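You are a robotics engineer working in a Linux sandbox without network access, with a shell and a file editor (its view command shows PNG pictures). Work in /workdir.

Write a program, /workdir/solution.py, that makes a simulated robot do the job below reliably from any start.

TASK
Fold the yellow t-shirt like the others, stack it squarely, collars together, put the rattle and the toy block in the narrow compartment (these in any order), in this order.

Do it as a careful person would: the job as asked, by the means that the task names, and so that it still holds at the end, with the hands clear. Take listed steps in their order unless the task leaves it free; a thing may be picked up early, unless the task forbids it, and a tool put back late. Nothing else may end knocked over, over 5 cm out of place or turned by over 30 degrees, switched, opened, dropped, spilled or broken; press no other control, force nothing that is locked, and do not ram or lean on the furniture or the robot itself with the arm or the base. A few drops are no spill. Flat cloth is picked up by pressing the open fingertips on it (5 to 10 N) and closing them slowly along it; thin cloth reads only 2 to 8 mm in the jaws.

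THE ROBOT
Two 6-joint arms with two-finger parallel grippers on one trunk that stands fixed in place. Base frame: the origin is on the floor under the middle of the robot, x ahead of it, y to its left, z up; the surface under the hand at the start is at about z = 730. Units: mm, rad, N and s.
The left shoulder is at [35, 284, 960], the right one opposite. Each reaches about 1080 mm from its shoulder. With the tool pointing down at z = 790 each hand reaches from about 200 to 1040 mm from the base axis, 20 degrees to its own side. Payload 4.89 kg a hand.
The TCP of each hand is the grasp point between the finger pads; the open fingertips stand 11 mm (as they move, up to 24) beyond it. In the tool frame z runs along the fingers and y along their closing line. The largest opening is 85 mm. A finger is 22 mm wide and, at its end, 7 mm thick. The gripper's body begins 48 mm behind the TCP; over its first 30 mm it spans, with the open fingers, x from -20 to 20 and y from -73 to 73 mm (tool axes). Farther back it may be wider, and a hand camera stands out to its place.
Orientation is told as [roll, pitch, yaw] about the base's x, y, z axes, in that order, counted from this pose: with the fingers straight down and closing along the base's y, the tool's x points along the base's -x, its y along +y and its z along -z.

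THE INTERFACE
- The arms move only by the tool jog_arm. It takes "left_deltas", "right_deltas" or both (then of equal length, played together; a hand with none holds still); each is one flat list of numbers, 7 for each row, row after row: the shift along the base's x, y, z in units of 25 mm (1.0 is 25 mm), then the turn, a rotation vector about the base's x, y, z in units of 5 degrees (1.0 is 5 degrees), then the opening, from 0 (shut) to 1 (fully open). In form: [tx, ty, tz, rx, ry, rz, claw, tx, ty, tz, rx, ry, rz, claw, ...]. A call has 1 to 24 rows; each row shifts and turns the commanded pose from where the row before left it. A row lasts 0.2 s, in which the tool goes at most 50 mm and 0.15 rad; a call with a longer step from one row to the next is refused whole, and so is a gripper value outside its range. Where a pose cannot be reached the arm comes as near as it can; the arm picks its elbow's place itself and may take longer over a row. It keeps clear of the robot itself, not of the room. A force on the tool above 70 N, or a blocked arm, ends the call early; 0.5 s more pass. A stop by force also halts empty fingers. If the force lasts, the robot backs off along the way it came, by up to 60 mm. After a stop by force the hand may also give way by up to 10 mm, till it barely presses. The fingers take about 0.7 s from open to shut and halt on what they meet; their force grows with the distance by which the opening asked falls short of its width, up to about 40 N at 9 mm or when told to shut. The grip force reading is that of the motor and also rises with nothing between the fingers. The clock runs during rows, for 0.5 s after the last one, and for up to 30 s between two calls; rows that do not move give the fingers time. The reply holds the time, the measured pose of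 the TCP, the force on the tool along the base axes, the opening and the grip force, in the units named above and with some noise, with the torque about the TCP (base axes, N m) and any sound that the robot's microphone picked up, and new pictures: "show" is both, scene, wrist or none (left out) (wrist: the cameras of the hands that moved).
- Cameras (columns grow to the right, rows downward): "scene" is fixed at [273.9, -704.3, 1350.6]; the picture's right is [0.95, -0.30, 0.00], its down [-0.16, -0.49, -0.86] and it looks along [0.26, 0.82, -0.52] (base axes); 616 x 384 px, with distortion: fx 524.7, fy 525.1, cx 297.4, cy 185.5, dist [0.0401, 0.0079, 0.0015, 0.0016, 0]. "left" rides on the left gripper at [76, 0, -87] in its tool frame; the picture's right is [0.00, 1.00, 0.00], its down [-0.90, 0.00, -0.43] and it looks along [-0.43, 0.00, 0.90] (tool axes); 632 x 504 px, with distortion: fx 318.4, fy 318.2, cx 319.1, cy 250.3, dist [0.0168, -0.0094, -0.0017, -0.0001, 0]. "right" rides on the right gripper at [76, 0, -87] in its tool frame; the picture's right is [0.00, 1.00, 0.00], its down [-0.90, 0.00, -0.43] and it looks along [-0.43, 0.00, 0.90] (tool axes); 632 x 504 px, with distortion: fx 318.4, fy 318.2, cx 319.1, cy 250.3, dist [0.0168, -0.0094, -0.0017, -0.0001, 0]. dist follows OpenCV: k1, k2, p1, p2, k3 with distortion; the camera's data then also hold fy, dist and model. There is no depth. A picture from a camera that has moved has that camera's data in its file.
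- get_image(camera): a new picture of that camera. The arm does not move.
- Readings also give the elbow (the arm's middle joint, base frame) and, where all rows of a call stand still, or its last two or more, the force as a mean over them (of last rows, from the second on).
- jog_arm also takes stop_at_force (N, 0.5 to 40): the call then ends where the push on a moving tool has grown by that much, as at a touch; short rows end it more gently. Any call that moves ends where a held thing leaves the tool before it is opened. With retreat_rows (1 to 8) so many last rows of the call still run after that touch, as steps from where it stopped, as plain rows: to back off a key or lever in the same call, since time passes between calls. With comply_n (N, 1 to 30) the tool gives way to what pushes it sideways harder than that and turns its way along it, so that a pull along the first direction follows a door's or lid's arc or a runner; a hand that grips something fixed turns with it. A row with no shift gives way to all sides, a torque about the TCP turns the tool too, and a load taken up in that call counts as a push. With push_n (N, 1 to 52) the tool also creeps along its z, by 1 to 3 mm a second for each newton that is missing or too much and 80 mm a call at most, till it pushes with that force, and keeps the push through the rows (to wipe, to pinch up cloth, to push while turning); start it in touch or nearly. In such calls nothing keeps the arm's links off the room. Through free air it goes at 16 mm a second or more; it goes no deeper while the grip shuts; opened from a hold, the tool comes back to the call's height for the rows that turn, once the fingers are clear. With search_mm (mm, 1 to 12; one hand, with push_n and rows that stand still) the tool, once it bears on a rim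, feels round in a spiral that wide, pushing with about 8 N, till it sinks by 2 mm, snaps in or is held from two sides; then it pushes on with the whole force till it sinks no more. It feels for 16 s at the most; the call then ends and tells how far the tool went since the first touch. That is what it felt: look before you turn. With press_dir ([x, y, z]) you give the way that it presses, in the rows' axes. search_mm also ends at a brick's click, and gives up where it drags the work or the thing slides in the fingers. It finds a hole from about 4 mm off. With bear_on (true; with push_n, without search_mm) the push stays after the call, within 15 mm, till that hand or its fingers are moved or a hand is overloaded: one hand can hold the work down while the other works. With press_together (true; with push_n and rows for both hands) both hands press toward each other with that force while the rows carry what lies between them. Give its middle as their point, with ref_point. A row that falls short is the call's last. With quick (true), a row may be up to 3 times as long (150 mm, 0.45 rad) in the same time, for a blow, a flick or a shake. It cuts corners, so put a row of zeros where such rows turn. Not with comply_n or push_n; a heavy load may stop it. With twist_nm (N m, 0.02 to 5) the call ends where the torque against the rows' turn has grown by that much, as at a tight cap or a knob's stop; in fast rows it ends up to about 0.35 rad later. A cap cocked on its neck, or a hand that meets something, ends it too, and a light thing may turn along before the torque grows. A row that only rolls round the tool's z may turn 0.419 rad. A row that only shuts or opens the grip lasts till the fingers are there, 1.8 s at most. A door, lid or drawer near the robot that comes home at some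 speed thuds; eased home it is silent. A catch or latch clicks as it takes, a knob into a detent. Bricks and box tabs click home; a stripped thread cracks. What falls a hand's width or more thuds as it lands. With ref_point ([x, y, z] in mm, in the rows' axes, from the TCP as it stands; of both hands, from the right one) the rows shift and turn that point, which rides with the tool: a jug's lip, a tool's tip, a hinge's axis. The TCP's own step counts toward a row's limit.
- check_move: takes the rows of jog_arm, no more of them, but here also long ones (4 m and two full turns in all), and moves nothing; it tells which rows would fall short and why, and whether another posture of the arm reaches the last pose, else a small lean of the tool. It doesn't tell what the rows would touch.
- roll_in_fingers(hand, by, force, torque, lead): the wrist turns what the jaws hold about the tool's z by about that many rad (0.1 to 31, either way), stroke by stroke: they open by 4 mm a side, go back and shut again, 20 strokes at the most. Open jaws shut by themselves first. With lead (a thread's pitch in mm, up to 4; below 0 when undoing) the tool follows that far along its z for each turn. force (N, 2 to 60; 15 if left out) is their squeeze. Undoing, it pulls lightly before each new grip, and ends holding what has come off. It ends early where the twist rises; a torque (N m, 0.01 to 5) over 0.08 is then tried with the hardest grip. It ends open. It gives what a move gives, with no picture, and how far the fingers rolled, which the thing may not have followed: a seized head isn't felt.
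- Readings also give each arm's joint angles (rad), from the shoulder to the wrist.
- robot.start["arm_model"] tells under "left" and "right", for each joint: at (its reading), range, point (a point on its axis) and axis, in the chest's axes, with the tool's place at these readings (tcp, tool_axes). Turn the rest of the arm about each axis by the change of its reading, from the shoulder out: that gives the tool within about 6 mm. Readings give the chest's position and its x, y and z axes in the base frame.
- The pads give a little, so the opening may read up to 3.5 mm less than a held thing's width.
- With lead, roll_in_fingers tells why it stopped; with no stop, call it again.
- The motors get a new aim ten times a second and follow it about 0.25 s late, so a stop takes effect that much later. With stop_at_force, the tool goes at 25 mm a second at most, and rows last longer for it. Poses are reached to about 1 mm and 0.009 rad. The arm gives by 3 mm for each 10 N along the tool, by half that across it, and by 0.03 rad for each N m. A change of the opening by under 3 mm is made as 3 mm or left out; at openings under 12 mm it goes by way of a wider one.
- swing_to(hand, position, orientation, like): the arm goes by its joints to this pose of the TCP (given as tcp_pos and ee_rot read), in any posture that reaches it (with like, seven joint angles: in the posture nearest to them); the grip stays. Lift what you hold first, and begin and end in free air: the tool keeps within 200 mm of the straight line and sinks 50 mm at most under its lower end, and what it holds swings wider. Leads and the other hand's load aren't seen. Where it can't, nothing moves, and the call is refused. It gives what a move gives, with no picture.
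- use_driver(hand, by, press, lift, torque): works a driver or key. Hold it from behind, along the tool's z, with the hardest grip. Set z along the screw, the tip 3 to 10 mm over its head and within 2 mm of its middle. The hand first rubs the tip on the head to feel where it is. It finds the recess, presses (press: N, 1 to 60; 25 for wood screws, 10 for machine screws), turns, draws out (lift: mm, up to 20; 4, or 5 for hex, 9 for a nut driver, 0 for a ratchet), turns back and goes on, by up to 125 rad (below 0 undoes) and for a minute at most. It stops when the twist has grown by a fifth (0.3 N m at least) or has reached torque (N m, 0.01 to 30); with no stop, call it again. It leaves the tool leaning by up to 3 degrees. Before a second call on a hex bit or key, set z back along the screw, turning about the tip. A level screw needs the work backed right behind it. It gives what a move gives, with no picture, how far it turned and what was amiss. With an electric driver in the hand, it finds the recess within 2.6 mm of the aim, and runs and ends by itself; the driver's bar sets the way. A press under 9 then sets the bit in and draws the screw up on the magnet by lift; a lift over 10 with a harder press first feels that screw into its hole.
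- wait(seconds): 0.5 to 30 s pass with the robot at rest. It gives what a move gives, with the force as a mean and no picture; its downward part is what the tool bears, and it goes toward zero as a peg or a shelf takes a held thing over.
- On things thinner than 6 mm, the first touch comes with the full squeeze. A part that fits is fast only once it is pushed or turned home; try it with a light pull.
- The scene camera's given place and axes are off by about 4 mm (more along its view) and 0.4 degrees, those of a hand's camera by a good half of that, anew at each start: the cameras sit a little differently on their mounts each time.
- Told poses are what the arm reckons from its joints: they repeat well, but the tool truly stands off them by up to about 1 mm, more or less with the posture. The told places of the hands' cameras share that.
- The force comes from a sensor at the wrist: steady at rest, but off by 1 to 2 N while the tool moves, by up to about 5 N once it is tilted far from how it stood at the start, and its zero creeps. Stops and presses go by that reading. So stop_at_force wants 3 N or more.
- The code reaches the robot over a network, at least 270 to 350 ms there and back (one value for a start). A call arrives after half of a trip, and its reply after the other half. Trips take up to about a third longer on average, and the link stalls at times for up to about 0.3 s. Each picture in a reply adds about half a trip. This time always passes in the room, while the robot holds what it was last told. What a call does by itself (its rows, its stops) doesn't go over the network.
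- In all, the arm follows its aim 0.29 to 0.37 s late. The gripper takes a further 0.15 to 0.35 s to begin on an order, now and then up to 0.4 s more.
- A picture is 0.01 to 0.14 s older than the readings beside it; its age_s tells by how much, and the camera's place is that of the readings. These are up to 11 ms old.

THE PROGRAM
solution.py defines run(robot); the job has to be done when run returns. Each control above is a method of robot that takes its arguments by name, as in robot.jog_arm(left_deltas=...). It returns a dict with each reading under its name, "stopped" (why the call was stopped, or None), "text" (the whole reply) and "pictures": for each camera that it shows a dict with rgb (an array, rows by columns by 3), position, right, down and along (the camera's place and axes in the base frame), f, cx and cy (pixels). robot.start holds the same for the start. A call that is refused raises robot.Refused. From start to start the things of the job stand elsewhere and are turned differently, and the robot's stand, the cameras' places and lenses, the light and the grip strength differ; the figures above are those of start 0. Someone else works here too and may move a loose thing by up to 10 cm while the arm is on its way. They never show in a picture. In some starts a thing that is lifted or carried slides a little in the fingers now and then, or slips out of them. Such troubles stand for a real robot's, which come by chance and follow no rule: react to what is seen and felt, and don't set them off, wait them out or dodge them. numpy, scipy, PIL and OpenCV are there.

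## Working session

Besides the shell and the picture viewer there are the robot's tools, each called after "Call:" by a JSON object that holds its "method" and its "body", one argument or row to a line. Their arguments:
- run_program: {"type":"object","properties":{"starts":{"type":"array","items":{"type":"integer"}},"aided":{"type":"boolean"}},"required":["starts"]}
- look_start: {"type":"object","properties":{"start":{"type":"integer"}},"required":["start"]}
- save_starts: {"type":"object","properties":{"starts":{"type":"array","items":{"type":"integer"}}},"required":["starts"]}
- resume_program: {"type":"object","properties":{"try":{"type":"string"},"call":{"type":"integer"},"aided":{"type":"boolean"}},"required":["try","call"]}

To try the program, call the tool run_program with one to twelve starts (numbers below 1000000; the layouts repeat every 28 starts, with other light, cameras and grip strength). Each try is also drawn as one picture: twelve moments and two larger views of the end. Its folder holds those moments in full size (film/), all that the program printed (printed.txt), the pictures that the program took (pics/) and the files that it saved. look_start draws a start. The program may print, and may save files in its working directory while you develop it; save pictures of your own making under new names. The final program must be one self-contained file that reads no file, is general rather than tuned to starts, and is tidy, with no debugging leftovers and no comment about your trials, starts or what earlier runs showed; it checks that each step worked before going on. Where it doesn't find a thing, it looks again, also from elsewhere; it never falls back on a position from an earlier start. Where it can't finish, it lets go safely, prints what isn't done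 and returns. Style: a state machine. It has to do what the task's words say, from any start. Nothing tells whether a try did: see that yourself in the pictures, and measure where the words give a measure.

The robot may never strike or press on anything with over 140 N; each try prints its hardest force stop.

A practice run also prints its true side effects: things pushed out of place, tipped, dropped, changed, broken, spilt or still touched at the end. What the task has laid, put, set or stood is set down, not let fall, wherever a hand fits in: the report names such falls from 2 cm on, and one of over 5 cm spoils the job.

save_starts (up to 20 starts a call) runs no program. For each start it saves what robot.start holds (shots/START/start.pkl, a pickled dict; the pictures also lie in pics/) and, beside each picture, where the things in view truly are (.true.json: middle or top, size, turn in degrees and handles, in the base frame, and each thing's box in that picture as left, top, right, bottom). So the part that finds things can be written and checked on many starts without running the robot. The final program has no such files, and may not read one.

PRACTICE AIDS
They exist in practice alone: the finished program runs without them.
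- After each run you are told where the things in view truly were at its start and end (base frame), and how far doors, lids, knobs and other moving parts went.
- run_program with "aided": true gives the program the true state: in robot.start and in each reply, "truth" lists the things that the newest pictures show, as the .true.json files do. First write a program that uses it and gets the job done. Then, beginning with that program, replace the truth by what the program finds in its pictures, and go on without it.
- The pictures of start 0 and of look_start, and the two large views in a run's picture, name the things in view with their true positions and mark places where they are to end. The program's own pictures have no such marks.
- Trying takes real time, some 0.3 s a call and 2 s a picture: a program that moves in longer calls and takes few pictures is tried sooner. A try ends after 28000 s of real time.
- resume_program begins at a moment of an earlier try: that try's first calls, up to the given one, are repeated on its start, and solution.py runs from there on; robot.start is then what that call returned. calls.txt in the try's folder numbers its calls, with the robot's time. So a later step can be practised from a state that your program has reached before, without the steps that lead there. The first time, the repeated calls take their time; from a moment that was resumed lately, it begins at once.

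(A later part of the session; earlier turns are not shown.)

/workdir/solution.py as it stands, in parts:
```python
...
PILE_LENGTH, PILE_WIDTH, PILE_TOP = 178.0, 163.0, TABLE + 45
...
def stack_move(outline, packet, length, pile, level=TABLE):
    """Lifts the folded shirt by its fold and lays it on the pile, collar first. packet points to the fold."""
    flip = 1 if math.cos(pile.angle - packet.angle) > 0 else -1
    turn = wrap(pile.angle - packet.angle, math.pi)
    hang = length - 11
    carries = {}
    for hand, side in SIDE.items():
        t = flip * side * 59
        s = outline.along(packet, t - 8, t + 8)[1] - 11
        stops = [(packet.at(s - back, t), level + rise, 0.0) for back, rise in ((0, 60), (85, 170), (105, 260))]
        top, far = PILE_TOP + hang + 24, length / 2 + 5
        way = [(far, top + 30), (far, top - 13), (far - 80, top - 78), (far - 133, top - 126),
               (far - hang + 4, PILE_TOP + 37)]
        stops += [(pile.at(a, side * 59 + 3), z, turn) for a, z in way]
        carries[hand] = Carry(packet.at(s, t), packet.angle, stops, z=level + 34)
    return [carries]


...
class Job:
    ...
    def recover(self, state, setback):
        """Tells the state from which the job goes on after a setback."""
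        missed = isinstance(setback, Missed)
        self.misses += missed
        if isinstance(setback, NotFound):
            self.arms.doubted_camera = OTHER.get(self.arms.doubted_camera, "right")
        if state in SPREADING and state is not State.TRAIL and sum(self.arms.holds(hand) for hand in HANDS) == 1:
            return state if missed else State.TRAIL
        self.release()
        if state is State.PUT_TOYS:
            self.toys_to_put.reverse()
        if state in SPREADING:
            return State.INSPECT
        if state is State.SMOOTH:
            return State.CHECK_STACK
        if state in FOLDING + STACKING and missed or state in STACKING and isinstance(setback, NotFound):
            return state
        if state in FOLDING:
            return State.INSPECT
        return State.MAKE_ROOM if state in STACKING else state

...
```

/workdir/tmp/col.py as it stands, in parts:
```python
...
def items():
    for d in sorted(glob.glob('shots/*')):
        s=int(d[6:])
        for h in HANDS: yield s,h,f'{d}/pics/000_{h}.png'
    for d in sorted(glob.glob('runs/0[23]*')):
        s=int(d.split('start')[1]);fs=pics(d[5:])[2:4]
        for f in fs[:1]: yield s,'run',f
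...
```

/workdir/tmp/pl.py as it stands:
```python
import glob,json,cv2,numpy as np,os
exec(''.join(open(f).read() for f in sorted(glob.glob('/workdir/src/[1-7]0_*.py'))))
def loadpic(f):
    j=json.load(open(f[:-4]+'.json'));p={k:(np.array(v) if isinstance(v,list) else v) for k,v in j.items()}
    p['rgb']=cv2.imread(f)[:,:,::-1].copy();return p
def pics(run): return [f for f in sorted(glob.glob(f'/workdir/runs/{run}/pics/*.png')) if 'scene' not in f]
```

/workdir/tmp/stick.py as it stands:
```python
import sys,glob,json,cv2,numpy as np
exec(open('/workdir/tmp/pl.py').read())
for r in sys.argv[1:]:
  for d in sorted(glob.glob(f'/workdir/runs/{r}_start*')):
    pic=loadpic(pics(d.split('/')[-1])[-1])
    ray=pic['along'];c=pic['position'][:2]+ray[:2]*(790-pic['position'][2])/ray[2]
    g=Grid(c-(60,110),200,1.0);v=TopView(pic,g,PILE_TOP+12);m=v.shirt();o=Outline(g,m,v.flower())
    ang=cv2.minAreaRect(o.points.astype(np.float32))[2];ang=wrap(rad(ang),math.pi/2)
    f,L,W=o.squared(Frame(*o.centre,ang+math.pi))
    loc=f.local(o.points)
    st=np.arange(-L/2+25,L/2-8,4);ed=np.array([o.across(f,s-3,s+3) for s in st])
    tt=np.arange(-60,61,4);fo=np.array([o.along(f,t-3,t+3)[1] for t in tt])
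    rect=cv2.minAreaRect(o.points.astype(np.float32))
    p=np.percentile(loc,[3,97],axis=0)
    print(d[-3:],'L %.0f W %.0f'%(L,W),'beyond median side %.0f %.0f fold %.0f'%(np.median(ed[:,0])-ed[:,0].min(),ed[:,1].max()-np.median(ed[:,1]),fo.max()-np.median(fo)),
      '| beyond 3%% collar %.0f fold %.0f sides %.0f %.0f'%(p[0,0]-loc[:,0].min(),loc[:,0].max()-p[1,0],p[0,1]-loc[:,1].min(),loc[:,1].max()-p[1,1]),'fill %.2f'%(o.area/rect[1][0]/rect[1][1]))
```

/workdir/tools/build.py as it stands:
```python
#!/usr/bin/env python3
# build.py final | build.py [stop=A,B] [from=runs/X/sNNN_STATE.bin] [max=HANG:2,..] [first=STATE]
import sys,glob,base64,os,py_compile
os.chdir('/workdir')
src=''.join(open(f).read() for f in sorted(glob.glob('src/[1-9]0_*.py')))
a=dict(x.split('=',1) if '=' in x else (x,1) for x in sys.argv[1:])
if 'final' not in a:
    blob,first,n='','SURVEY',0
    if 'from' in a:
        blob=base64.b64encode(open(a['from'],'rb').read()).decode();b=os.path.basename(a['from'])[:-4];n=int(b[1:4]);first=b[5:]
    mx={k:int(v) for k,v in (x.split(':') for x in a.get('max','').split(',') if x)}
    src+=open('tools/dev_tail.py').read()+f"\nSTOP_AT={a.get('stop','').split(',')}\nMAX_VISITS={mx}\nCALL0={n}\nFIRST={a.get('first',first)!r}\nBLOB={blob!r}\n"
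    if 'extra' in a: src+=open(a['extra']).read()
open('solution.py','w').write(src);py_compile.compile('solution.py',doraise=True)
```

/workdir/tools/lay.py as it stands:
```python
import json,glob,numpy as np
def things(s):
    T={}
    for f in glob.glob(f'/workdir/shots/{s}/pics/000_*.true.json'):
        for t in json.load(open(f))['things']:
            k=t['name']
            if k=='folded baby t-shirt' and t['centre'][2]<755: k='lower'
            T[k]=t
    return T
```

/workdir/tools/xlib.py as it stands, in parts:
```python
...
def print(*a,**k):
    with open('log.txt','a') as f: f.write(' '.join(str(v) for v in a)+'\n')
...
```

View /workdir/tmp/a.png

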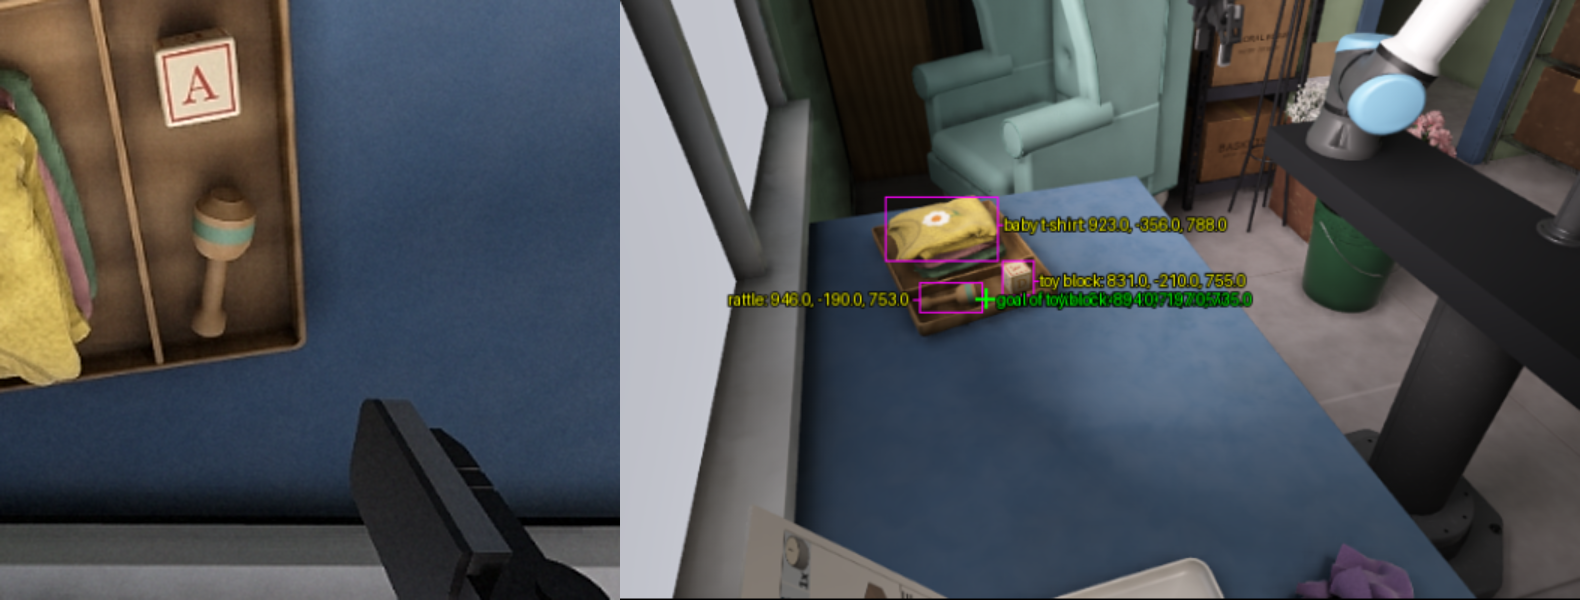

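View /workdir/tmp/b.png

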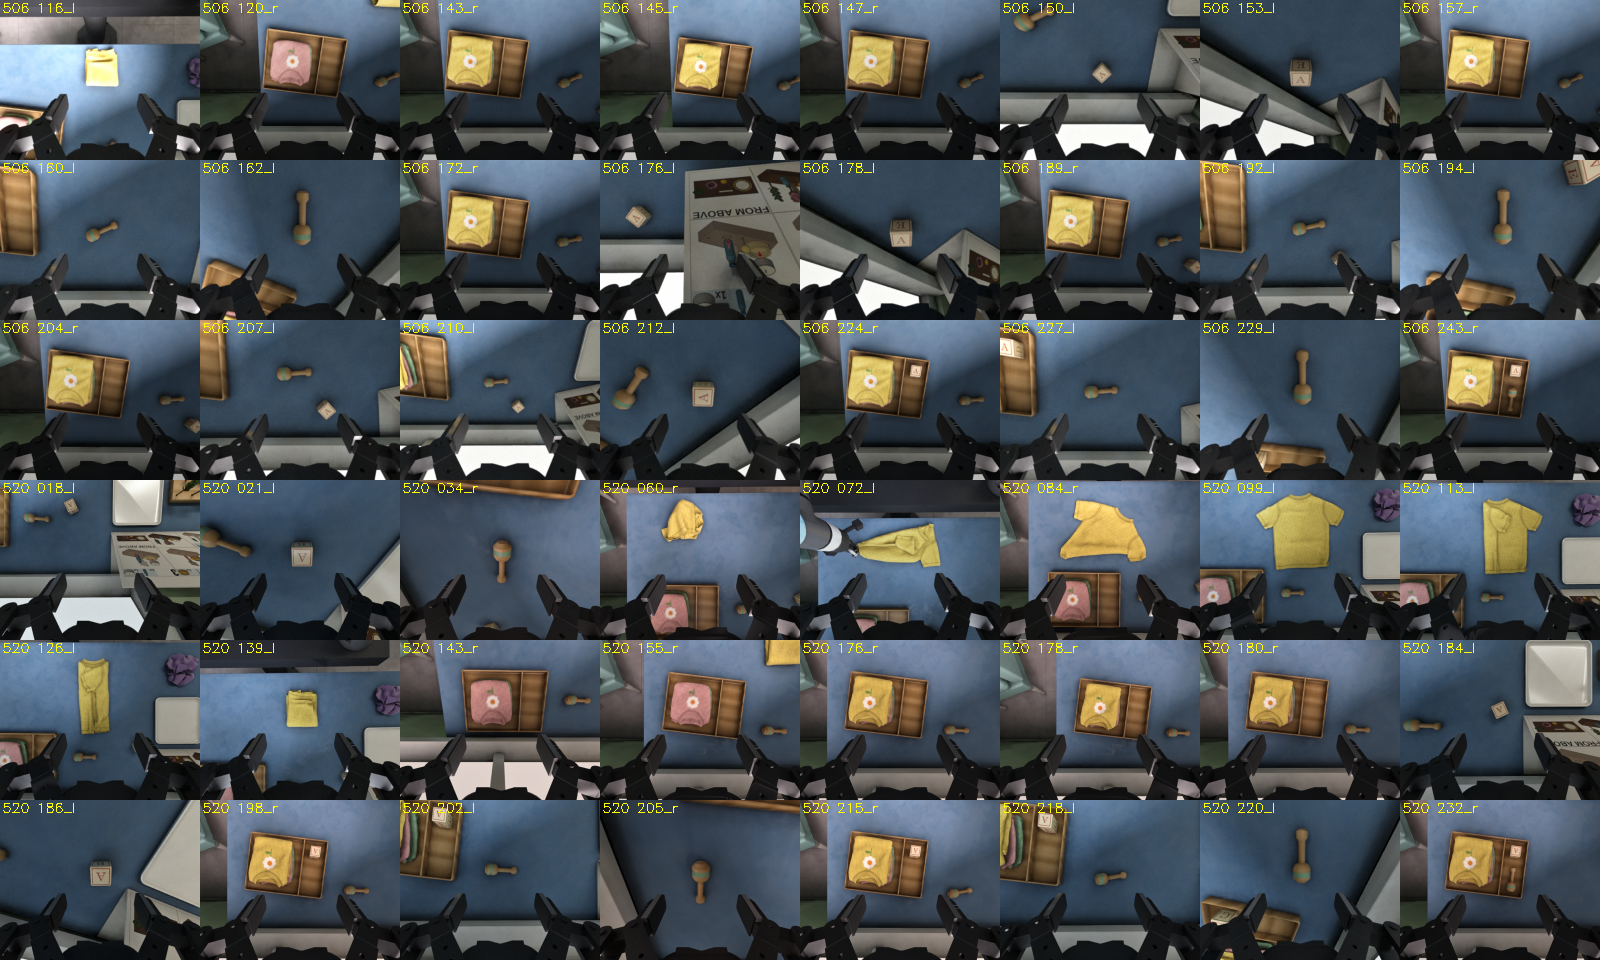

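```bash
cd /workdir && python3 - <<'E'
import glob
files={p:open(p).read() for p in glob.glob('src/[1-9]0_*.py')}
def sub(a,b):
    hit=[p for p,s in files.items() if a in s]
    assert len(hit)==1 and files[hit[0]].count(a)==1,a
    files[hit[0]]=files[hit[0]].replace(a,b)
sub("top, far = PILE_TOP + hang + 24, length / 2 + 5","top, far = PILE_TOP + hang + 24, length / 2 + 9")
sub('''        """Tells the state from which the job goes on after a setback."""
''','''        """Reports a setback and tells the state from which the job goes on."""
        print(f"Setback in {state.name}: {setback}.")
''')
for p,s in files.items(): open(p,'w').write(s)
E
python3 tools/build.py final && diff bak/final_1550.py solution.py; timeout 550 python3 tmp/tp.py 2>&1 | tail -30 | cut -c1-150
python3 - <<'E'
import cv2,numpy as np,glob
fs=sorted(glob.glob('/workdir/runs/050_start523/pics/*.png'))
ims=[cv2.resize(cv2.imread(f)[100:400,120:460],(510,450),interpolation=cv2.INTER_CUBIC) for f in (fs[-12],fs[-1])]
cv2.imwrite('/workdir/tmp/a.png',np.hstack(ims))
E
```

```text
982c982
<         top, far = PILE_TOP + hang + 24, length / 2 + 5
---
>         top, far = PILE_TOP + hang + 24, length / 2 + 9
1639c1639,1640
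<         """Tells the state from which the job goes on after a setback."""
---
>         """Reports a setback and tells the state from which the job goes on."""
>         print(f"Setback in {state.name}: {setback}.")
0 288  SLIDE[150   0] | W(28 -11 0) hang 0.1 spr 0.0 lay 0.1 sides 0.1 0.1 half 0.6 SLIDE[-150    0] stack 1.0 bl:l0.0>[651 -79] at:r0.0>[764 -95] 2s
1 488  at:l14.3>[916 330] SLIDE[175   0] | W(28 4 0) hang 0.7 spr 0.0 lay 0.9 sides 1.4 1.2 half 0.6 SLIDE[-175    0] stack 2.6 bl:l0.0>[797  -2] at:l
2 288  at:l0.0>[772  54] | W(28 44 0) hang 0.1 spr 0.0 lay 0.1 sides 0.1 0.1 half 0.6 stack 1.8 bl:l4.5>[ 648 -183] at:l0.0>[ 761 -197] 3s
3 438  SLIDE[150   0] | W(26 -86 0) hang 0.1 spr 0.0 lay 0.4 sides 2.1 0.5 half 0.6 SLIDE[-150  120] stack 2.1 SLIDE[   0 -120] bl:l0.0>[ 766 -125] at
4 388  SLIDE[150   0] | W(28 -87 0) hang 0.2 spr 0.0 lay 0.1 sides 1.0 0.1 half 0.6 SLIDE[-150    0] stack 1.4 bl:l0.0>[722 -53] at:l0.1>[835 -42] 4s
5 438  bl:l0.0>[916 222] | W(26 69 0) hang 0.5 spr 0.0 lay 0.4 sides 0.5 1.0 half 0.6 SLIDE[-120   60] stack 1.0 SLIDE[120 -60] bl:l0.0>[ 747 -173] at
6 388  | W(28 45 0) hang 0.2 spr 0.0 lay 0.1 sides 0.1 0.1 half 0.6 SLIDE[-120   60] stack 1.0 SLIDE[120 -60] bl:l0.0>[ 737 -181] at:r4.4>[664 -18] at
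7 288  bl:l0.0>[880 366] SLIDE[150   0] | W(28 195 -10) hang 1.4 spr 0.0 lay 0.1 sides 0.1 0.1 half 0.6 SLIDE[-150    0] stack 0.1 bl:l0.0>[639 214] a
8 338  SLIDE[150   0] | W(26 -141 0) hang 0.1 spr 0.0 lay 0.1 sides 1.0 0.1 half 0.6 SLIDE[-150    0] stack 1.7 bl:l0.0>[ 701 -105] at:r0.0>[ 813 -127
9 238  SLIDE[120   0] | W(26 -153 0) hang 0.1 spr 0.0 lay 0.1 sides 0.1 0.1 half 0.6 SLIDE[-120    0] stack 1.7 bl:r0.0>[ 602 -211] at:r0.0>[ 716 -217
10 488  bl:l0.0>[880 246] | W(28 28 0) hang 0.7 spr 0.0 lay 1.0 sides 1.2 1.8 half 0.6 SLIDE[-120    0] stack 2.7 SLIDE[120   0] bl:l0.8>[ 824 -189] a
11 238  | W(26 135 0) hang 0.1 spr 0.1 lay 0.1 sides 0.1 0.1 half 0.6 stack 0.6 bl:l0.0>[594 -83] at:l0.0>[707 -72] 3s
12 338  SLIDE[175   0] | W(26 -56 0) hang 0.1 spr 0.0 lay 0.1 sides 0.1 0.1 half 0.6 SLIDE[-175    0] stack 0.7 bl:l0.0>[637 -58] at:l0.1>[750 -42] 5s
13 438  bl:l0.0>[904 222] | W(26 63 0) hang 0.5 spr 0.0 lay 0.4 sides 0.5 1.0 half 0.6 SLIDE[-120   60] stack 1.3 SLIDE[120 -60] bl:l0.1>[ 781 -160] a
14 238  SLIDE[150   0] | W(26 4 0) hang 0.1 spr 0.0 lay 0.1 sides 0.1 0.1 half 0.6 SLIDE[-150    0] stack 0.1 bl:r0.0>[555 -58] at:l0.0>[667 -36] 3s
15 288  SLIDE[175   0] | W(28 -126 0) hang 0.1 spr 0.0 lay 0.1 sides 0.1 0.1 half 0.6 SLIDE[-175    0] stack 0.6 bl:r0.0>[588 -83] at:r0.0>[702 -77] 5
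16 188  SLIDE[150   0] | W(52 -51 0) hang 0.1 spr 0.0 lay 0.1 sides 0.1 0.1 half 0.6 SLIDE[-150    0] stack 0.6 bl:r0.0>[556 -11] at:r0.0>[669 -27] 3s
17 188  SLIDE[90  0] | W(64 153 10) hang 0.1 spr 0.0 lay 0.5 sides 0.1 1.7 half 0.7 SLIDE[-90   0] stack 0.1 bl:l0.0>[585   2] at:r0.0>[692 -38] 3s
18 388  | W(28 36 0) hang 0.2 spr 0.0 lay 0.1 sides 0.1 0.1 half 0.6 stack 2.2 bl:l0.0>[ 684 -187] at:l0.3>[ 797 -195] 3s
19 488  at:l0.1>[892 234] | W(28 19 0) hang 0.7 spr 0.0 lay 1.0 sides 1.2 1.8 half 0.6 SLIDE[-120   60] stack 2.1 SLIDE[120 -60] bl:l8.0>[ 828 -211] a
20 188  at:l0.0>[700  66] SLIDE[150   0] | W(64 120 0) hang 0.1 spr 0.0 lay 0.1 sides 0.1 0.1 half 0.6 SLIDE[-150    0] stack 0.1 bl:l0.0>[ 481 -102] 
21 388  at:r0.0>[868  42] | W(28 11 0) hang 0.2 spr 0.0 lay 0.1 sides 0.1 0.1 half 0.6 stack 3.0 bl:l2.0>[ 694 -231] at:r0.0>[ 805 -205] 3s
22 188  at:r0.0>[700 162] SLIDE[150   0] | W(64 162 0) hang 0.1 spr 0.0 lay 0.2 sides 0.1 1.0 half 0.7 SLIDE[-150    0] stack 0.1 bl:l0.0>[492 -55] at
23 388  SLIDE[120   0] | W(28 3 0) hang 0.2 spr 0.0 lay 0.1 sides 0.1 0.1 half 0.6 SLIDE[-180  120] stack 0.5 SLIDE[  60 -120] bl:l0.0>[761 -10] at:l0
24 288  | W(28 141 0) hang 0.2 spr 0.1 lay 0.1 sides 0.1 0.1 half 0.6 stack 0.6 bl:l0.5>[592 -80] at:r0.0>[706 -76] 4s
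25 388  SLIDE[150   0] | W(28 -24 0) hang 0.3 spr 0.0 lay 0.1 sides 0.1 0.1 half 0.6 SLIDE[-150    0] stack 1.0 bl:l0.0>[713   7] at:l0.1>[827  11] 4s
26 388  SLIDE[120   0] | W(28 -3 0) hang 0.2 spr 0.0 lay 0.1 sides 0.1 0.1 half 0.6 SLIDE[-180  120] stack 0.6 SLIDE[  60 -120] bl:l0.5>[738 -65] at:l
27 288  SLIDE[150   0] | W(28 257 0) hang 2.1 spr 0.3 lay 0.2 sides 0.1 3.4 half 0.7 SLIDE[-150    0] stack 0.1 bl:l0.0>[658 335] at:l0.0>[769 307] 3s
```

View /workdir/tmp/a.png

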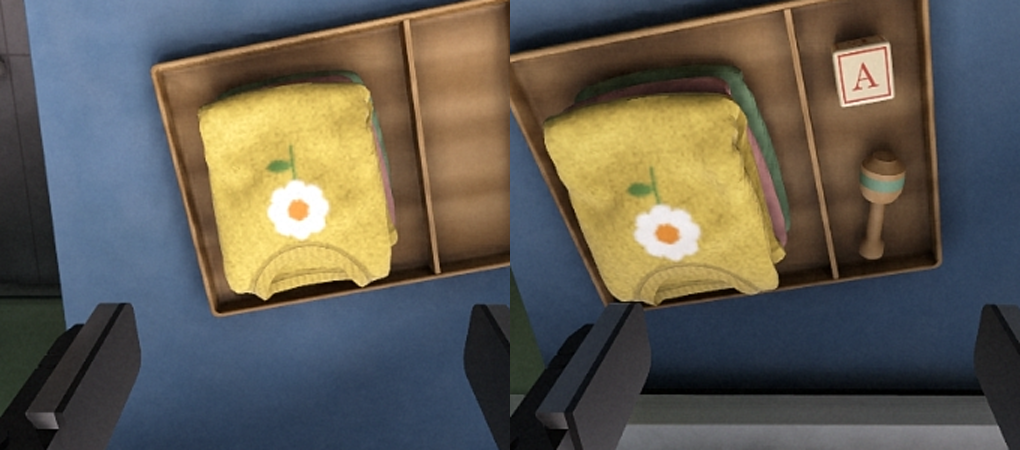

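Call:
{"method": "run_program", "body": {
  "starts": [528,529,530,531,533,534,542,546,548,549,551,554],
  "aided": false
}}

```text
start 528: the program ran to its end; ended at 411 s after 140 calls; force stops 0; side effects: none; picture: runs/051_start528/film.png
truly, at the start (base frame, mm): baby t-shirt middle [405.0, -134.0, 753.0], its own corners (two of the hem, then the upper outer ends) [[458.0, -83.0, 765.0], [448.0, -234.0, 732.0], [308.0, -141.0, 731.0], [442.0, -62.0, 757.0]], the middle of its top edge [456.0, -72.0, 732.0], 25% lying open; rattle middle [908.0, -42.0, 748.0], turned -11.0 degrees; narrow compartment top [659.0, -77.0, 735.0], turned -88.0 degrees; toy block middle [914.0, 67.0, 750.0], turned 15.0 degrees; folded baby t-shirt middle [666.0, -238.0, 765.0], turned -87.0 degrees; folded baby t-shirt middle [663.0, -234.0, 745.0], turned -90.0 degrees; gift tray middle [662.0, -187.0, 743.0], turned -88.0 degrees; square plate middle [650.0, 490.0, 738.0], turned -90.0 degrees; napkin middle [413.0, 498.0, 748.0], its own corners [[439.0, 519.0, 731.0], [476.0, 453.0, 769.0], [411.0, 461.0, 781.0], [396.0, 587.0, 731.0]], 15% lying open
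truly, at the end (base frame, mm): baby t-shirt middle [660.0, -235.0, 788.0], its own corners (two of the hem, then the upper outer ends) [[732.0, -150.0, 772.0], [717.0, -290.0, 780.0], [672.0, -214.0, 790.0], [699.0, -265.0, 786.0]], the middle of its top edge [748.0, -230.0, 777.0], 30% lying open; rattle middle [701.0, -76.0, 753.0], turned 91.0 degrees; narrow compartment top [659.0, -77.0, 735.0], turned -88.0 degrees; toy block middle [589.0, -80.0, 755.0], turned 1.0 degrees; tealight holder middle [370.0, 750.0, 741.0], turned -90.0 degrees; walnut block middle [485.0, 708.0, 745.0], turned -90.0 degrees; pink spray rose middle [645.0, 703.0, 801.0], turned -90.0 degrees; boxwood sprig middle [643.0, 640.0, 798.0], turned -90.0 degrees; stem vase middle [590.0, 738.0, 770.0], turned -90.0 degrees; table number middle [645.0, 768.0, 788.0], turned -90.0 degrees; folded baby t-shirt middle [666.0, -238.0, 765.0], turned -87.0 degrees; stem rack middle [615.0, 708.0, 745.0], turned -90.0 degrees; folded baby t-shirt middle [663.0, -234.0, 745.0], turned -90.0 degrees
The job is done.

start 529: the program ran to its end; ended at 600 s after 203 calls; force stops 0; side effects: none; picture: runs/051_start529/film.png
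truly, at the start (base frame, mm): baby t-shirt middle [508.0, -112.0, 753.0], its own corners (two of the hem, then the upper outer ends) [[550.0, -51.0, 765.0], [568.0, -202.0, 732.0], [414.0, -136.0, 731.0], [531.0, -34.0, 757.0]], the middle of its top edge [546.0, -41.0, 732.0], 25% lying open; rattle middle [891.0, 237.0, 748.0], turned -4.0 degrees; narrow compartment top [779.0, 10.0, 735.0], turned -88.0 degrees; toy block middle [791.0, 188.0, 750.0], turned -10.0 degrees; folded baby t-shirt middle [788.0, -151.0, 765.0], turned -87.0 degrees; folded baby t-shirt middle [785.0, -147.0, 745.0], turned -89.0 degrees; gift tray middle [783.0, -100.0, 743.0], turned -88.0 degrees
truly, at the end (base frame, mm): baby t-shirt middle [776.0, -153.0, 787.0], its own corners (two of the hem, then the upper outer ends) [[826.0, -113.0, 780.0], [854.0, -223.0, 780.0], [797.0, -117.0, 796.0], [811.0, -181.0, 782.0]], the middle of its top edge [870.0, -158.0, 777.0], 30% lying open; rattle middle [822.0, 8.0, 753.0], turned 91.0 degrees; narrow compartment top [777.0, 9.0, 735.0], turned -88.0 degrees; toy block middle [712.0, 5.0, 755.0], turned -88.0 degrees; napkin middle [513.0, 598.0, 748.0], its own corners [[539.0, 619.0, 731.0], [576.0, 553.0, 769.0], [511.0, 561.0, 781.0], [496.0, 687.0, 731.0]], 15% lying open
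The job is done.

start 530: the program ran to its end; ended at 406 s after 137 calls; force stops 0; side effects: none; picture: runs/051_start530/film.png
truly, at the start (base frame, mm): baby t-shirt middle [493.0, -113.0, 753.0], its own corners (two of the hem, then the upper outer ends) [[541.0, -56.0, 765.0], [546.0, -208.0, 732.0], [398.0, -129.0, 731.0], [523.0, -37.0, 757.0]], the middle of its top edge [538.0, -46.0, 732.0], 25% lying open; rattle middle [820.0, 316.0, 748.0], turned -6.0 degrees; narrow compartment top [803.0, -51.0, 735.0], turned -79.0 degrees; toy block middle [974.0, 223.0, 750.0], turned 80.0 degrees; folded baby t-shirt middle [836.0, -209.0, 765.0], turned -78.0 degrees; folded baby t-shirt middle [834.0, -201.0, 745.0], turned -80.0 degrees; gift tray middle [824.0, -159.0, 743.0], turned -79.0 degrees
truly, at the end (base frame, mm): baby t-shirt middle [827.0, -205.0, 788.0], its own corners (two of the hem, then the upper outer ends) [[890.0, -177.0, 786.0], [920.0, -252.0, 781.0], [847.0, -155.0, 795.0], [865.0, -245.0, 786.0]], the middle of its top edge [911.0, -175.0, 777.0], 28% lying open; rattle middle [847.0, -42.0, 753.0], turned -80.0 degrees; narrow compartment top [803.0, -51.0, 735.0], turned -79.0 degrees; toy block middle [735.0, -66.0, 755.0], turned 11.0 degrees
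The job is done.

start 531: the program ran to its end; ended at 420 s after 149 calls; force stops 0; side effects: none; picture: runs/051_start531/film.png
truly, at the start (base frame, mm): baby t-shirt middle [411.0, 226.0, 753.0], its own corners (two of the hem, then the upper outer ends) [[465.0, 277.0, 765.0], [451.0, 126.0, 732.0], [313.0, 222.0, 731.0], [450.0, 298.0, 757.0]], the middle of its top edge [463.0, 288.0, 732.0], 25% lying open; rattle middle [708.0, 533.0, 748.0], turned -30.0 degrees; narrow compartment top [722.0, 319.0, 735.0], turned -104.0 degrees; toy block middle [807.0, 583.0, 750.0], turned 111.0 degrees; folded baby t-shirt middle [687.0, 162.0, 765.0], turned -103.0 degrees; folded baby t-shirt middle [683.0, 158.0, 745.0], turned -105.0 degrees; gift tray middle [696.0, 213.0, 743.0], turned -104.0 degrees; square plate middle [650.0, 890.0, 738.0], turned -90.0 degrees; napkin middle [414.0, 898.0, 748.0], its own corners [[439.0, 919.0, 731.0], [476.0, 853.0, 769.0], [411.0, 861.0, 781.0], [396.0, 987.0, 731.0]], 15% lying open
truly, at the end (base frame, mm): baby t-shirt middle [674.0, 166.0, 788.0], its own corners (two of the hem, then the upper outer ends) [[756.0, 179.0, 781.0], [744.0, 113.0, 782.0], [701.0, 203.0, 789.0], [664.0, 116.0, 787.0]], the middle of its top edge [760.0, 145.0, 777.0], 27% lying open; rattle middle [767.0, 309.0, 753.0], turned 76.0 degrees; narrow compartment top [723.0, 319.0, 735.0], turned -103.0 degrees; toy block middle [658.0, 334.0, 755.0], turned 77.0 degrees; napkin middle [414.0, 898.0, 748.0], its own corners [[439.0, 919.0, 731.0], [476.0, 853.0, 769.0], [411.0, 861.0, 781.0], [396.0, 987.0, 731.0]], 15% lying open
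The job is done.

start 533: the program ran to its end; ended at 558 s after 183 calls; force stops 0; side effects: none; picture: runs/051_start533/film.png
truly, at the start (base frame, mm): baby t-shirt middle [628.0, -180.0, 753.0], its own corners (two of the hem, then the upper outer ends) [[680.0, -128.0, 765.0], [672.0, -279.0, 732.0], [531.0, -189.0, 731.0], [664.0, -107.0, 757.0]], the middle of its top edge [678.0, -117.0, 732.0], 25% lying open; rattle middle [1045.0, 66.0, 748.0], turned -5.0 degrees; narrow compartment top [864.0, 0.0, 735.0], turned -89.0 degrees; toy block middle [849.0, 222.0, 750.0], turned 108.0 degrees; folded baby t-shirt middle [869.0, -162.0, 765.0], turned -88.0 degrees; folded baby t-shirt middle [865.0, -159.0, 745.0], turned -91.0 degrees; napkin middle [613.0, 548.0, 748.0], its own corners [[639.0, 569.0, 731.0], [676.0, 503.0, 769.0], [611.0, 511.0, 781.0], [596.0, 637.0, 731.0]], 15% lying open; gift tray middle [865.0, -110.0, 743.0], turned -89.0 degrees
truly, at the end (base frame, mm): baby t-shirt middle [857.0, -157.0, 788.0], its own corners (two of the hem, then the upper outer ends) [[930.0, -128.0, 782.0], [937.0, -195.0, 779.0], [878.0, -105.0, 798.0], [875.0, -206.0, 784.0]], the middle of its top edge [947.0, -154.0, 777.0], 26% lying open; rattle middle [913.0, 2.0, 753.0], turned -89.0 degrees; narrow compartment top [861.0, 2.0, 735.0], turned -89.0 degrees; toy block middle [796.0, 1.0, 755.0], turned 92.0 degrees; napkin middle [613.0, 548.0, 748.0], its own corners [[639.0, 569.0, 731.0], [676.0, 503.0, 769.0], [611.0, 511.0, 781.0], [596.0, 637.0, 731.0]], 15% lying open
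Setback in PUT_TOYS: the toy block was missed.
The job is done.

start 534: the program ran to its end; ended at 412 s after 148 calls; force stops 0; side effects: none; picture: runs/051_start534/film.png
truly, at the start (base frame, mm): baby t-shirt middle [414.0, -217.0, 753.0], its own corners (two of the hem, then the upper outer ends) [[456.0, -157.0, 765.0], [474.0, -307.0, 732.0], [320.0, -242.0, 731.0], [437.0, -139.0, 757.0]], the middle of its top edge [452.0, -146.0, 732.0], 25% lying open; rattle middle [708.0, 54.0, 748.0], turned 21.0 degrees; narrow compartment top [714.0, -190.0, 735.0], turned -97.0 degrees; toy block middle [902.0, 224.0, 750.0], turned 135.0 degrees; folded baby t-shirt middle [696.0, -350.0, 765.0], turned -96.0 degrees; folded baby t-shirt middle [693.0, -352.0, 745.0], turned -99.0 degrees; gift tray middle [700.0, -299.0, 743.0], turned -97.0 degrees
truly, at the end (base frame, mm): baby t-shirt middle [691.0, -352.0, 788.0], its own corners (two of the hem, then the upper outer ends) [[759.0, -319.0, 778.0], [753.0, -389.0, 784.0], [727.0, -341.0, 787.0], [700.0, -387.0, 788.0]], the middle of its top edge [783.0, -365.0, 776.0], 29% lying open; rattle middle [764.0, -201.0, 753.0], turned -98.0 degrees; narrow compartment top [714.0, -190.0, 735.0], turned -97.0 degrees; toy block middle [648.0, -184.0, 755.0], turned 83.0 degrees; napkin middle [413.0, 498.0, 748.0], its own corners [[438.0, 519.0, 731.0], [476.0, 453.0, 769.0], [411.0, 461.0, 781.0], [396.0, 587.0, 731.0]], 15% lying open; folded baby t-shirt middle [696.0, -350.0, 765.0], turned -96.0 degrees; folded baby t-shirt middle [693.0, -352.0, 745.0], turned -99.0 degrees; gift tray middle [700.0, -299.0, 743.0], turned -97.0 degrees
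The job is done.

start 542: the program ran to its end; ended at 516 s after 180 calls; force stops 0; side effects: none; picture: runs/051_start542/film.png
truly, at the start (base frame, mm): baby t-shirt middle [616.0, -183.0, 753.0], its own corners (two of the hem, then the upper outer ends) [[672.0, -135.0, 765.0], [652.0, -285.0, 732.0], [519.0, -183.0, 731.0], [658.0, -113.0, 757.0]], the middle of its top edge [670.0, -123.0, 732.0], 25% lying open; rattle middle [1030.0, -59.0, 748.0], turned 26.0 degrees; narrow compartment top [892.0, -196.0, 735.0], turned -98.0 degrees; toy block middle [828.0, 105.0, 750.0], turned -79.0 degrees
truly, at the end (base frame, mm): baby t-shirt middle [859.0, -356.0, 787.0], its own corners (two of the hem, then the upper outer ends) [[925.0, -345.0, 778.0], [923.0, -399.0, 780.0], [882.0, -312.0, 789.0], [872.0, -410.0, 790.0]], the middle of its top edge [951.0, -386.0, 777.0], 28% lying open; rattle middle [938.0, -201.0, 753.0], turned -100.0 degrees; narrow compartment top [890.0, -194.0, 735.0], turned -98.0 degrees; toy block middle [821.0, -185.0, 755.0], turned -128.0 degrees; tealight holder middle [570.0, 700.0, 741.0], turned -90.0 degrees
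The job is done.

start 546: the program ran to its end; ended at 435 s after 154 calls; force stops 0; side effects: none; picture: runs/051_start546/film.png
truly, at the start (base frame, mm): baby t-shirt middle [364.0, -167.0, 753.0], its own corners (two of the hem, then the upper outer ends) [[417.0, -115.0, 765.0], [408.0, -267.0, 732.0], [267.0, -175.0, 731.0], [401.0, -95.0, 757.0]], the middle of its top edge [414.0, -104.0, 732.0], 25% lying open; rattle middle [714.0, 125.0, 748.0], turned 14.0 degrees; narrow compartment top [621.0, -44.0, 735.0], turned -79.0 degrees; toy block middle [658.0, 235.0, 750.0], turned 20.0 degrees; folded baby t-shirt middle [653.0, -202.0, 765.0], turned -78.0 degrees; folded baby t-shirt middle [650.0, -194.0, 745.0], turned -81.0 degrees; gift tray middle [641.0, -152.0, 743.0], turned -79.0 degrees; square plate middle [600.0, 540.0, 738.0], turned -90.0 degrees; leaflet middle [829.0, 640.0, 863.0], turned -90.0 degrees
truly, at the end (base frame, mm): baby t-shirt middle [659.0, -204.0, 787.0], its own corners (two of the hem, then the upper outer ends) [[715.0, -140.0, 779.0], [720.0, -239.0, 777.0], [687.0, -169.0, 787.0], [697.0, -236.0, 791.0]], the middle of its top edge [748.0, -195.0, 770.0], 29% lying open; rattle middle [666.0, -40.0, 753.0], turned 101.0 degrees; narrow compartment top [622.0, -46.0, 735.0], turned -79.0 degrees; toy block middle [557.0, -64.0, 755.0], turned 12.0 degrees; folded baby t-shirt middle [656.0, -204.0, 765.0], turned -78.0 degrees; folded baby t-shirt middle [653.0, -195.0, 745.0], turned -80.0 degrees
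The job is done.

start 548: the program ran to its end; ended at 538 s after 189 calls; force stops 0; side effects: none; picture: runs/051_start548/film.png
truly, at the start (base frame, mm): baby t-shirt middle [323.0, -119.0, 753.0], its own corners (two of the hem, then the upper outer ends) [[378.0, -69.0, 765.0], [361.0, -220.0, 732.0], [225.0, -121.0, 731.0], [363.0, -48.0, 757.0]], the middle of its top edge [376.0, -58.0, 732.0], 26% lying open; rattle middle [626.0, 160.0, 748.0], turned -4.0 degrees; narrow compartment top [621.0, -19.0, 735.0], turned -98.0 degrees; toy block middle [581.0, 311.0, 750.0], turned -66.0 degrees; folded baby t-shirt middle [601.0, -180.0, 765.0], turned -97.0 degrees; folded baby t-shirt middle [598.0, -182.0, 745.0], turned -99.0 degrees; gift tray middle [606.0, -128.0, 743.0], turned -98.0 degrees
truly, at the end (base frame, mm): baby t-shirt middle [595.0, -177.0, 788.0], its own corners (two of the hem, then the upper outer ends) [[681.0, -143.0, 783.0], [667.0, -216.0, 786.0], [617.0, -138.0, 790.0], [607.0, -225.0, 784.0]], the middle of its top edge [686.0, -174.0, 779.0], 28% lying open; rattle middle [665.0, -31.0, 753.0], turned 83.0 degrees; narrow compartment top [624.0, -23.0, 735.0], turned -96.0 degrees; toy block middle [558.0, -18.0, 755.0], turned -96.0 degrees; square plate middle [550.0, 590.0, 738.0], turned -90.0 degrees; folded baby t-shirt middle [609.0, -184.0, 765.0], turned -95.0 degrees; folded baby t-shirt middle [606.0, -185.0, 745.0], turned -98.0 degrees
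Setback in PUT_TOYS: the toy block was missed.
The job is done.

start 549: the program ran to its end; ended at 297 s after 100 calls; force stops 0; side effects: none; picture: runs/051_start549/film.png
truly, at the start (base frame, mm): baby t-shirt middle [316.0, -68.0, 753.0], its own corners (two of the hem, then the upper outer ends) [[365.0, -13.0, 765.0], [365.0, -164.0, 732.0], [219.0, -82.0, 731.0], [348.0, 7.0, 757.0]], the middle of its top edge [362.0, -2.0, 732.0], 25% lying open; rattle middle [690.0, 245.0, 748.0], turned -8.0 degrees; narrow compartment top [647.0, -20.0, 735.0], turned -111.0 degrees; toy block middle [679.0, 383.0, 750.0], turned 26.0 degrees; folded baby t-shirt middle [593.0, -172.0, 765.0], turned -109.0 degrees; folded baby t-shirt middle [590.0, -174.0, 745.0], turned -112.0 degrees; gift tray middle [608.0, -123.0, 743.0], turned -111.0 degrees; square plate middle [550.0, 590.0, 738.0], turned -90.0 degrees; boxwood sprig middle [543.0, 740.0, 798.0], turned -90.0 degrees; napkin middle [313.0, 598.0, 748.0], its own corners [[339.0, 619.0, 731.0], [376.0, 553.0, 769.0], [311.0, 561.0, 781.0], [296.0, 687.0, 731.0]], 15% lying open
truly, at the end (base frame, mm): baby t-shirt middle [416.0, 201.0, 738.0], its own corners (two of the hem, then the upper outer ends) [[583.0, 250.0, 752.0], [591.0, 205.0, 741.0], [345.0, 216.0, 745.0], [348.0, 140.0, 763.0]], the middle of its top edge [259.0, 190.0, 732.0], 50% lying open; rattle middle [687.0, -34.0, 753.0], turned 69.0 degrees; narrow compartment top [647.0, -20.0, 735.0], turned -111.0 degrees; toy block middle [586.0, 4.0, 755.0], turned -20.0 degrees; square plate middle [550.0, 590.0, 738.0], turned -90.0 degrees; folded baby t-shirt middle [593.0, -172.0, 765.0],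 turned -109.0 degrees; folded baby t-shirt middle [590.0, -174.0, 745.0], turned -112.0 degrees
Setback in FOLD_SIDES: there is no free way for a hand.
Setback in INSPECT: there is no free way for a hand.
Setback in INSPECT: there is no free way for a hand.
Setback in INSPECT: there is no free way for a hand.
Setback in INSPECT: there is no free way for a hand.
Setback in INSPECT: there is no free way for a hand.
Setback in INSPECT: there is no free way for a hand.
Setback in INSPECT: there is no free way for a hand.
Setback in INSPECT: there is no free way for a hand.
Setback in INSPECT: there is no free way for a hand.
Setback in INSPECT: there is no free way for a hand.
Setback in INSPECT: there is no free way for a hand.
Setback in INSPECT: there is no free way for a hand.
Setback in INSPECT: there is no free way for a hand.
Setback in INSPECT: there is no free way for a hand.
Setback in INSPECT: there is no free way for a hand.
Setback in INSPECT: there is no free way for a hand.
Setback in INSPECT: there is no free way for a hand.
Setback in INSPECT: there is no free way for a hand.
Setback in INSPECT: there is no free way for a hand.
Setback in INSPECT: there is no free way for a hand.
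Setback in INSPECT: there is no free way for a hand.
Setback in INSPECT: there is no free way for a hand.
Setback in INSPECT: there is no free way for a hand.
Setback in INSPECT: there is no free way for a hand.
Setback in INSPECT: there is no free way for a hand.
Setback in INSPECT: there is no free way for a hand.
Setback in INSPECT: there is no free way for a hand.
Setback in INSPECT: there is no free way for a hand.
Setback in INSPECT: there is no free way for a hand.
Setback in INSPECT: there is no free way for a hand.
Setback in INSPECT: there is no free way for a hand.
Setback in INSPECT: there is no free way for a hand.
Setback in INSPECT: there is no free way for a hand.
Setback in INSPECT: there is no free way for a hand.
Setback in INSPECT: there is no free way for a hand.
Setback in INSPECT: there is no free way for a hand.
Setback in INSPECT: there is no free way for a hand.
Setback in INSPECT: there is no free way for a hand.
Setback in INSPECT: there is no free way for a hand.
Setback in INSPECT: there is no free way for a hand.
Setback in INSPECT: there is no free way for a hand.
Setback in INSPECT: there is no free way for a hand.
Setback in INSPECT: there is no free way for a hand.
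Setback in INSPECT: there is no free way for a hand.
Setback in INSPECT: there is no free way for a hand.
Not done: folding and stacking the shirt

start 551: the program ran to its end; ended at 529 s after 181 calls; force stops 0; side effects: none; picture: runs/051_start551/film.png
truly, at the start (base frame, mm): baby t-shirt middle [620.0, -177.0, 753.0], its own corners (two of the hem, then the upper outer ends) [[683.0, -139.0, 765.0], [638.0, -284.0, 732.0], [524.0, -161.0, 731.0], [673.0, -115.0, 757.0]], the middle of its top edge [684.0, -128.0, 732.0], 25% lying open; rattle middle [866.0, 21.0, 748.0], turned 0.0 degrees; narrow compartment top [894.0, -198.0, 735.0], turned -79.0 degrees; toy block middle [1074.0, 181.0, 750.0], turned 163.0 degrees; tealight holder middle [570.0, 700.0, 741.0], turned -90.0 degrees; napkin middle [613.0, 448.0, 748.0], its own corners [[639.0, 469.0, 731.0], [676.0, 403.0, 769.0], [611.0, 411.0, 781.0], [596.0, 537.0, 731.0]], 15% lying open; folded baby t-shirt middle [926.0, -356.0, 765.0], turned -78.0 degrees; gift tray middle [914.0, -306.0, 743.0], turned -79.0 degrees; folded baby t-shirt middle [923.0, -348.0, 745.0], turned -81.0 degrees; walnut block middle [685.0, 658.0, 745.0], turned -90.0 degrees
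truly, at the end (base frame, mm): baby t-shirt middle [913.0, -359.0, 787.0], its own corners (two of the hem, then the upper outer ends) [[984.0, -325.0, 783.0], [1006.0, -391.0, 779.0], [932.0, -310.0, 791.0], [937.0, -404.0, 788.0]], the middle of its top edge [999.0, -353.0, 779.0], 27% lying open; rattle middle [940.0, -191.0, 753.0], turned -97.0 degrees; narrow compartment top [894.0, -197.0, 735.0], turned -80.0 degrees; toy block middle [828.0, -212.0, 755.0], turned 100.0 degrees
The job is done.

start 554: the program ran to its end; ended at 408 s after 146 calls; force stops 0; side effects: none; picture: runs/051_start554/film.png
truly, at the start (base frame, mm): baby t-shirt middle [340.0, -156.0, 753.0], its own corners (two of the hem, then the upper outer ends) [[390.0, -102.0, 765.0], [388.0, -253.0, 732.0], [243.0, -168.0, 731.0], [373.0, -82.0, 757.0]], the middle of its top edge [387.0, -91.0, 732.0], 25% lying open; rattle middle [573.0, 106.0, 748.0], turned -14.0 degrees; narrow compartment top [558.0, -56.0, 735.0], turned -92.0 degrees; toy block middle [803.0, 82.0, 750.0], turned -178.0 degrees; folded baby t-shirt middle [555.0, -217.0, 765.0], turned -91.0 degrees; folded baby t-shirt middle [551.0, -216.0, 745.0], turned -93.0 degrees; gift tray middle [554.0, -166.0, 743.0], turned -92.0 degrees
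truly, at the end (base frame, mm): baby t-shirt middle [553.0, -212.0, 787.0], its own corners (two of the hem, then the upper outer ends) [[612.0, -130.0, 766.0], [599.0, -241.0, 781.0], [571.0, -187.0, 787.0], [610.0, -237.0, 781.0]], the middle of its top edge [649.0, -213.0, 770.0], 32% lying open; rattle middle [605.0, -57.0, 753.0], turned 89.0 degrees; narrow compartment top [558.0, -56.0, 735.0], turned -92.0 degrees; toy block middle [494.0, -55.0, 755.0], turned 88.0 degrees; napkin middle [313.0, 598.0, 748.0], its own corners [[339.0, 619.0, 731.0], [376.0, 553.0, 769.0], [311.0, 561.0, 781.0], [296.0, 687.0, 731.0]], 15% lying open; folded baby t-shirt middle [555.0, -217.0, 765.0], turned -91.0 degrees; stem rack middle [515.0, 808.0, 745.0], turned -90.0 degrees; folded baby t-shirt middle [551.0, -216.0, 745.0], turned -93.0 degrees; square plate middle [550.0, 590.0, 738.0], turned -90.0 degrees; gift tray middle [554.0, -166.0, 743.0], turned -92.0 degrees
The job is done.
```

```bash
cd /workdir && cp solution.py bak/final_1650.py && python3 tmp/fin.py 051 528:666,-238,-87 529:786,-152,-87 530:836,-209,-78 531:688,162,-102 533:866,-160,-88 534:696,-350,-96 542:871,-354,-96 546:656,-204,-78 548:609,-184,-95 551:925,-356,-79 554:555,-217,-91; python3 tmp/stick.py 051 2>&1 | cut -c1-60; tail -42 runs/051_start549/calls.txt | head -24 | tr '\n' ';'; ls runs/051_start549/pics | grep png | tr '\n' ' '
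```

```text
528 edges fold +5 collar +5 right +3 left +13  size 187 x 179
529 edges fold +8 collar +4 right +9 left +6  size 189 x 178
530 edges fold +7 collar -1 right -3 left +10  size 184 x 170
531 edges fold +9 collar -1 right -4 left +6  size 185 x 164
533 edges fold +4 collar -4 right -9 left -3  size 178 x 151
534 edges fold -3 collar +8 right +9 left -1  size 183 x 171
542 edges fold +11 collar +2 right +3 left -3  size 191 x 163
546 edges fold -7 collar +14 right +3 left +6  size 186 x 172
548 edges fold +9 collar -2 right -5 left +6  size 185 x 163
551 edges fold +9 collar -5 right +3 left -9  size 182 x 157
554 edges fold -3 collar +14 right -1 left +13  size 190 x 175
<string>:816: RuntimeWarning: Mean of empty slice.
  ret = um.true_divide(
528 L 186 W 179 beyond median side 7 7 fold 2 | beyond 3% co
529 L 188 W 177 beyond median side 3 2 fold 2 | beyond 3% co
530 L 183 W 169 beyond median side 7 8 fold 2 | beyond 3% co
531 L 186 W 164 beyond median side 11 5 fold 2 | beyond 3% c
533 L 178 W 151 beyond median side 4 2 fold 2 | beyond 3% co
534 L 183 W 163 beyond median side 4 2 fold 3 | beyond 3% co
542 L 189 W 157 beyond median side 5 3 fold 2 | beyond 3% co
546 L 186 W 171 beyond median side 6 3 fold 1 | beyond 3% co
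548 L 184 W 163 beyond median side 2 3 fold 2 | beyond 3% co
Traceback (most recent call last):
  File "/workdir/tmp/stick.py", line 7, in <module>
    g=Grid(c-(60,110),200,1.0);v=TopView(pic,g,PILE_TOP+12);
                                                            
  File "<string>", line 819, in __init__
ValueError: max() iterable argument is empty
59 182.6 s jog_arm;60 184.2 s jog_arm;61 187.8 s jog_arm;62 191.8 s jog_arm;63 194.0 s jog_arm;64 195.7 s jog_arm;65 197.3 s jog_arm;66 202.2 s jog_arm;67 202.7 s get_image;68 206.3 s jog_arm;69 209.7 s jog_arm;70 210.1 s get_image;71 213.0 s jog_arm;72 213.5 s get_image;73 215.2 s jog_arm;74 218.0 s jog_arm;75 220.6 s jog_arm;76 224.1 s jog_arm;77 229.7 s jog_arm;78 232.5 s jog_arm;79 234.5 s jog_arm;80 236.1 s jog_arm;81 240.7 s jog_arm;82 244.0 s jog_arm;000_left.png 000_right.png 000_scene.png 006_right.png 010_left.png 013_left.png 015_left.png 018_left.png 021_left.png 034_left.png 049_left.png 065_left.png 079_left.png 092_right.png 095_left.png 098_left.png 111_right.png 114_left.png 118_right.png 130_right.png 
```

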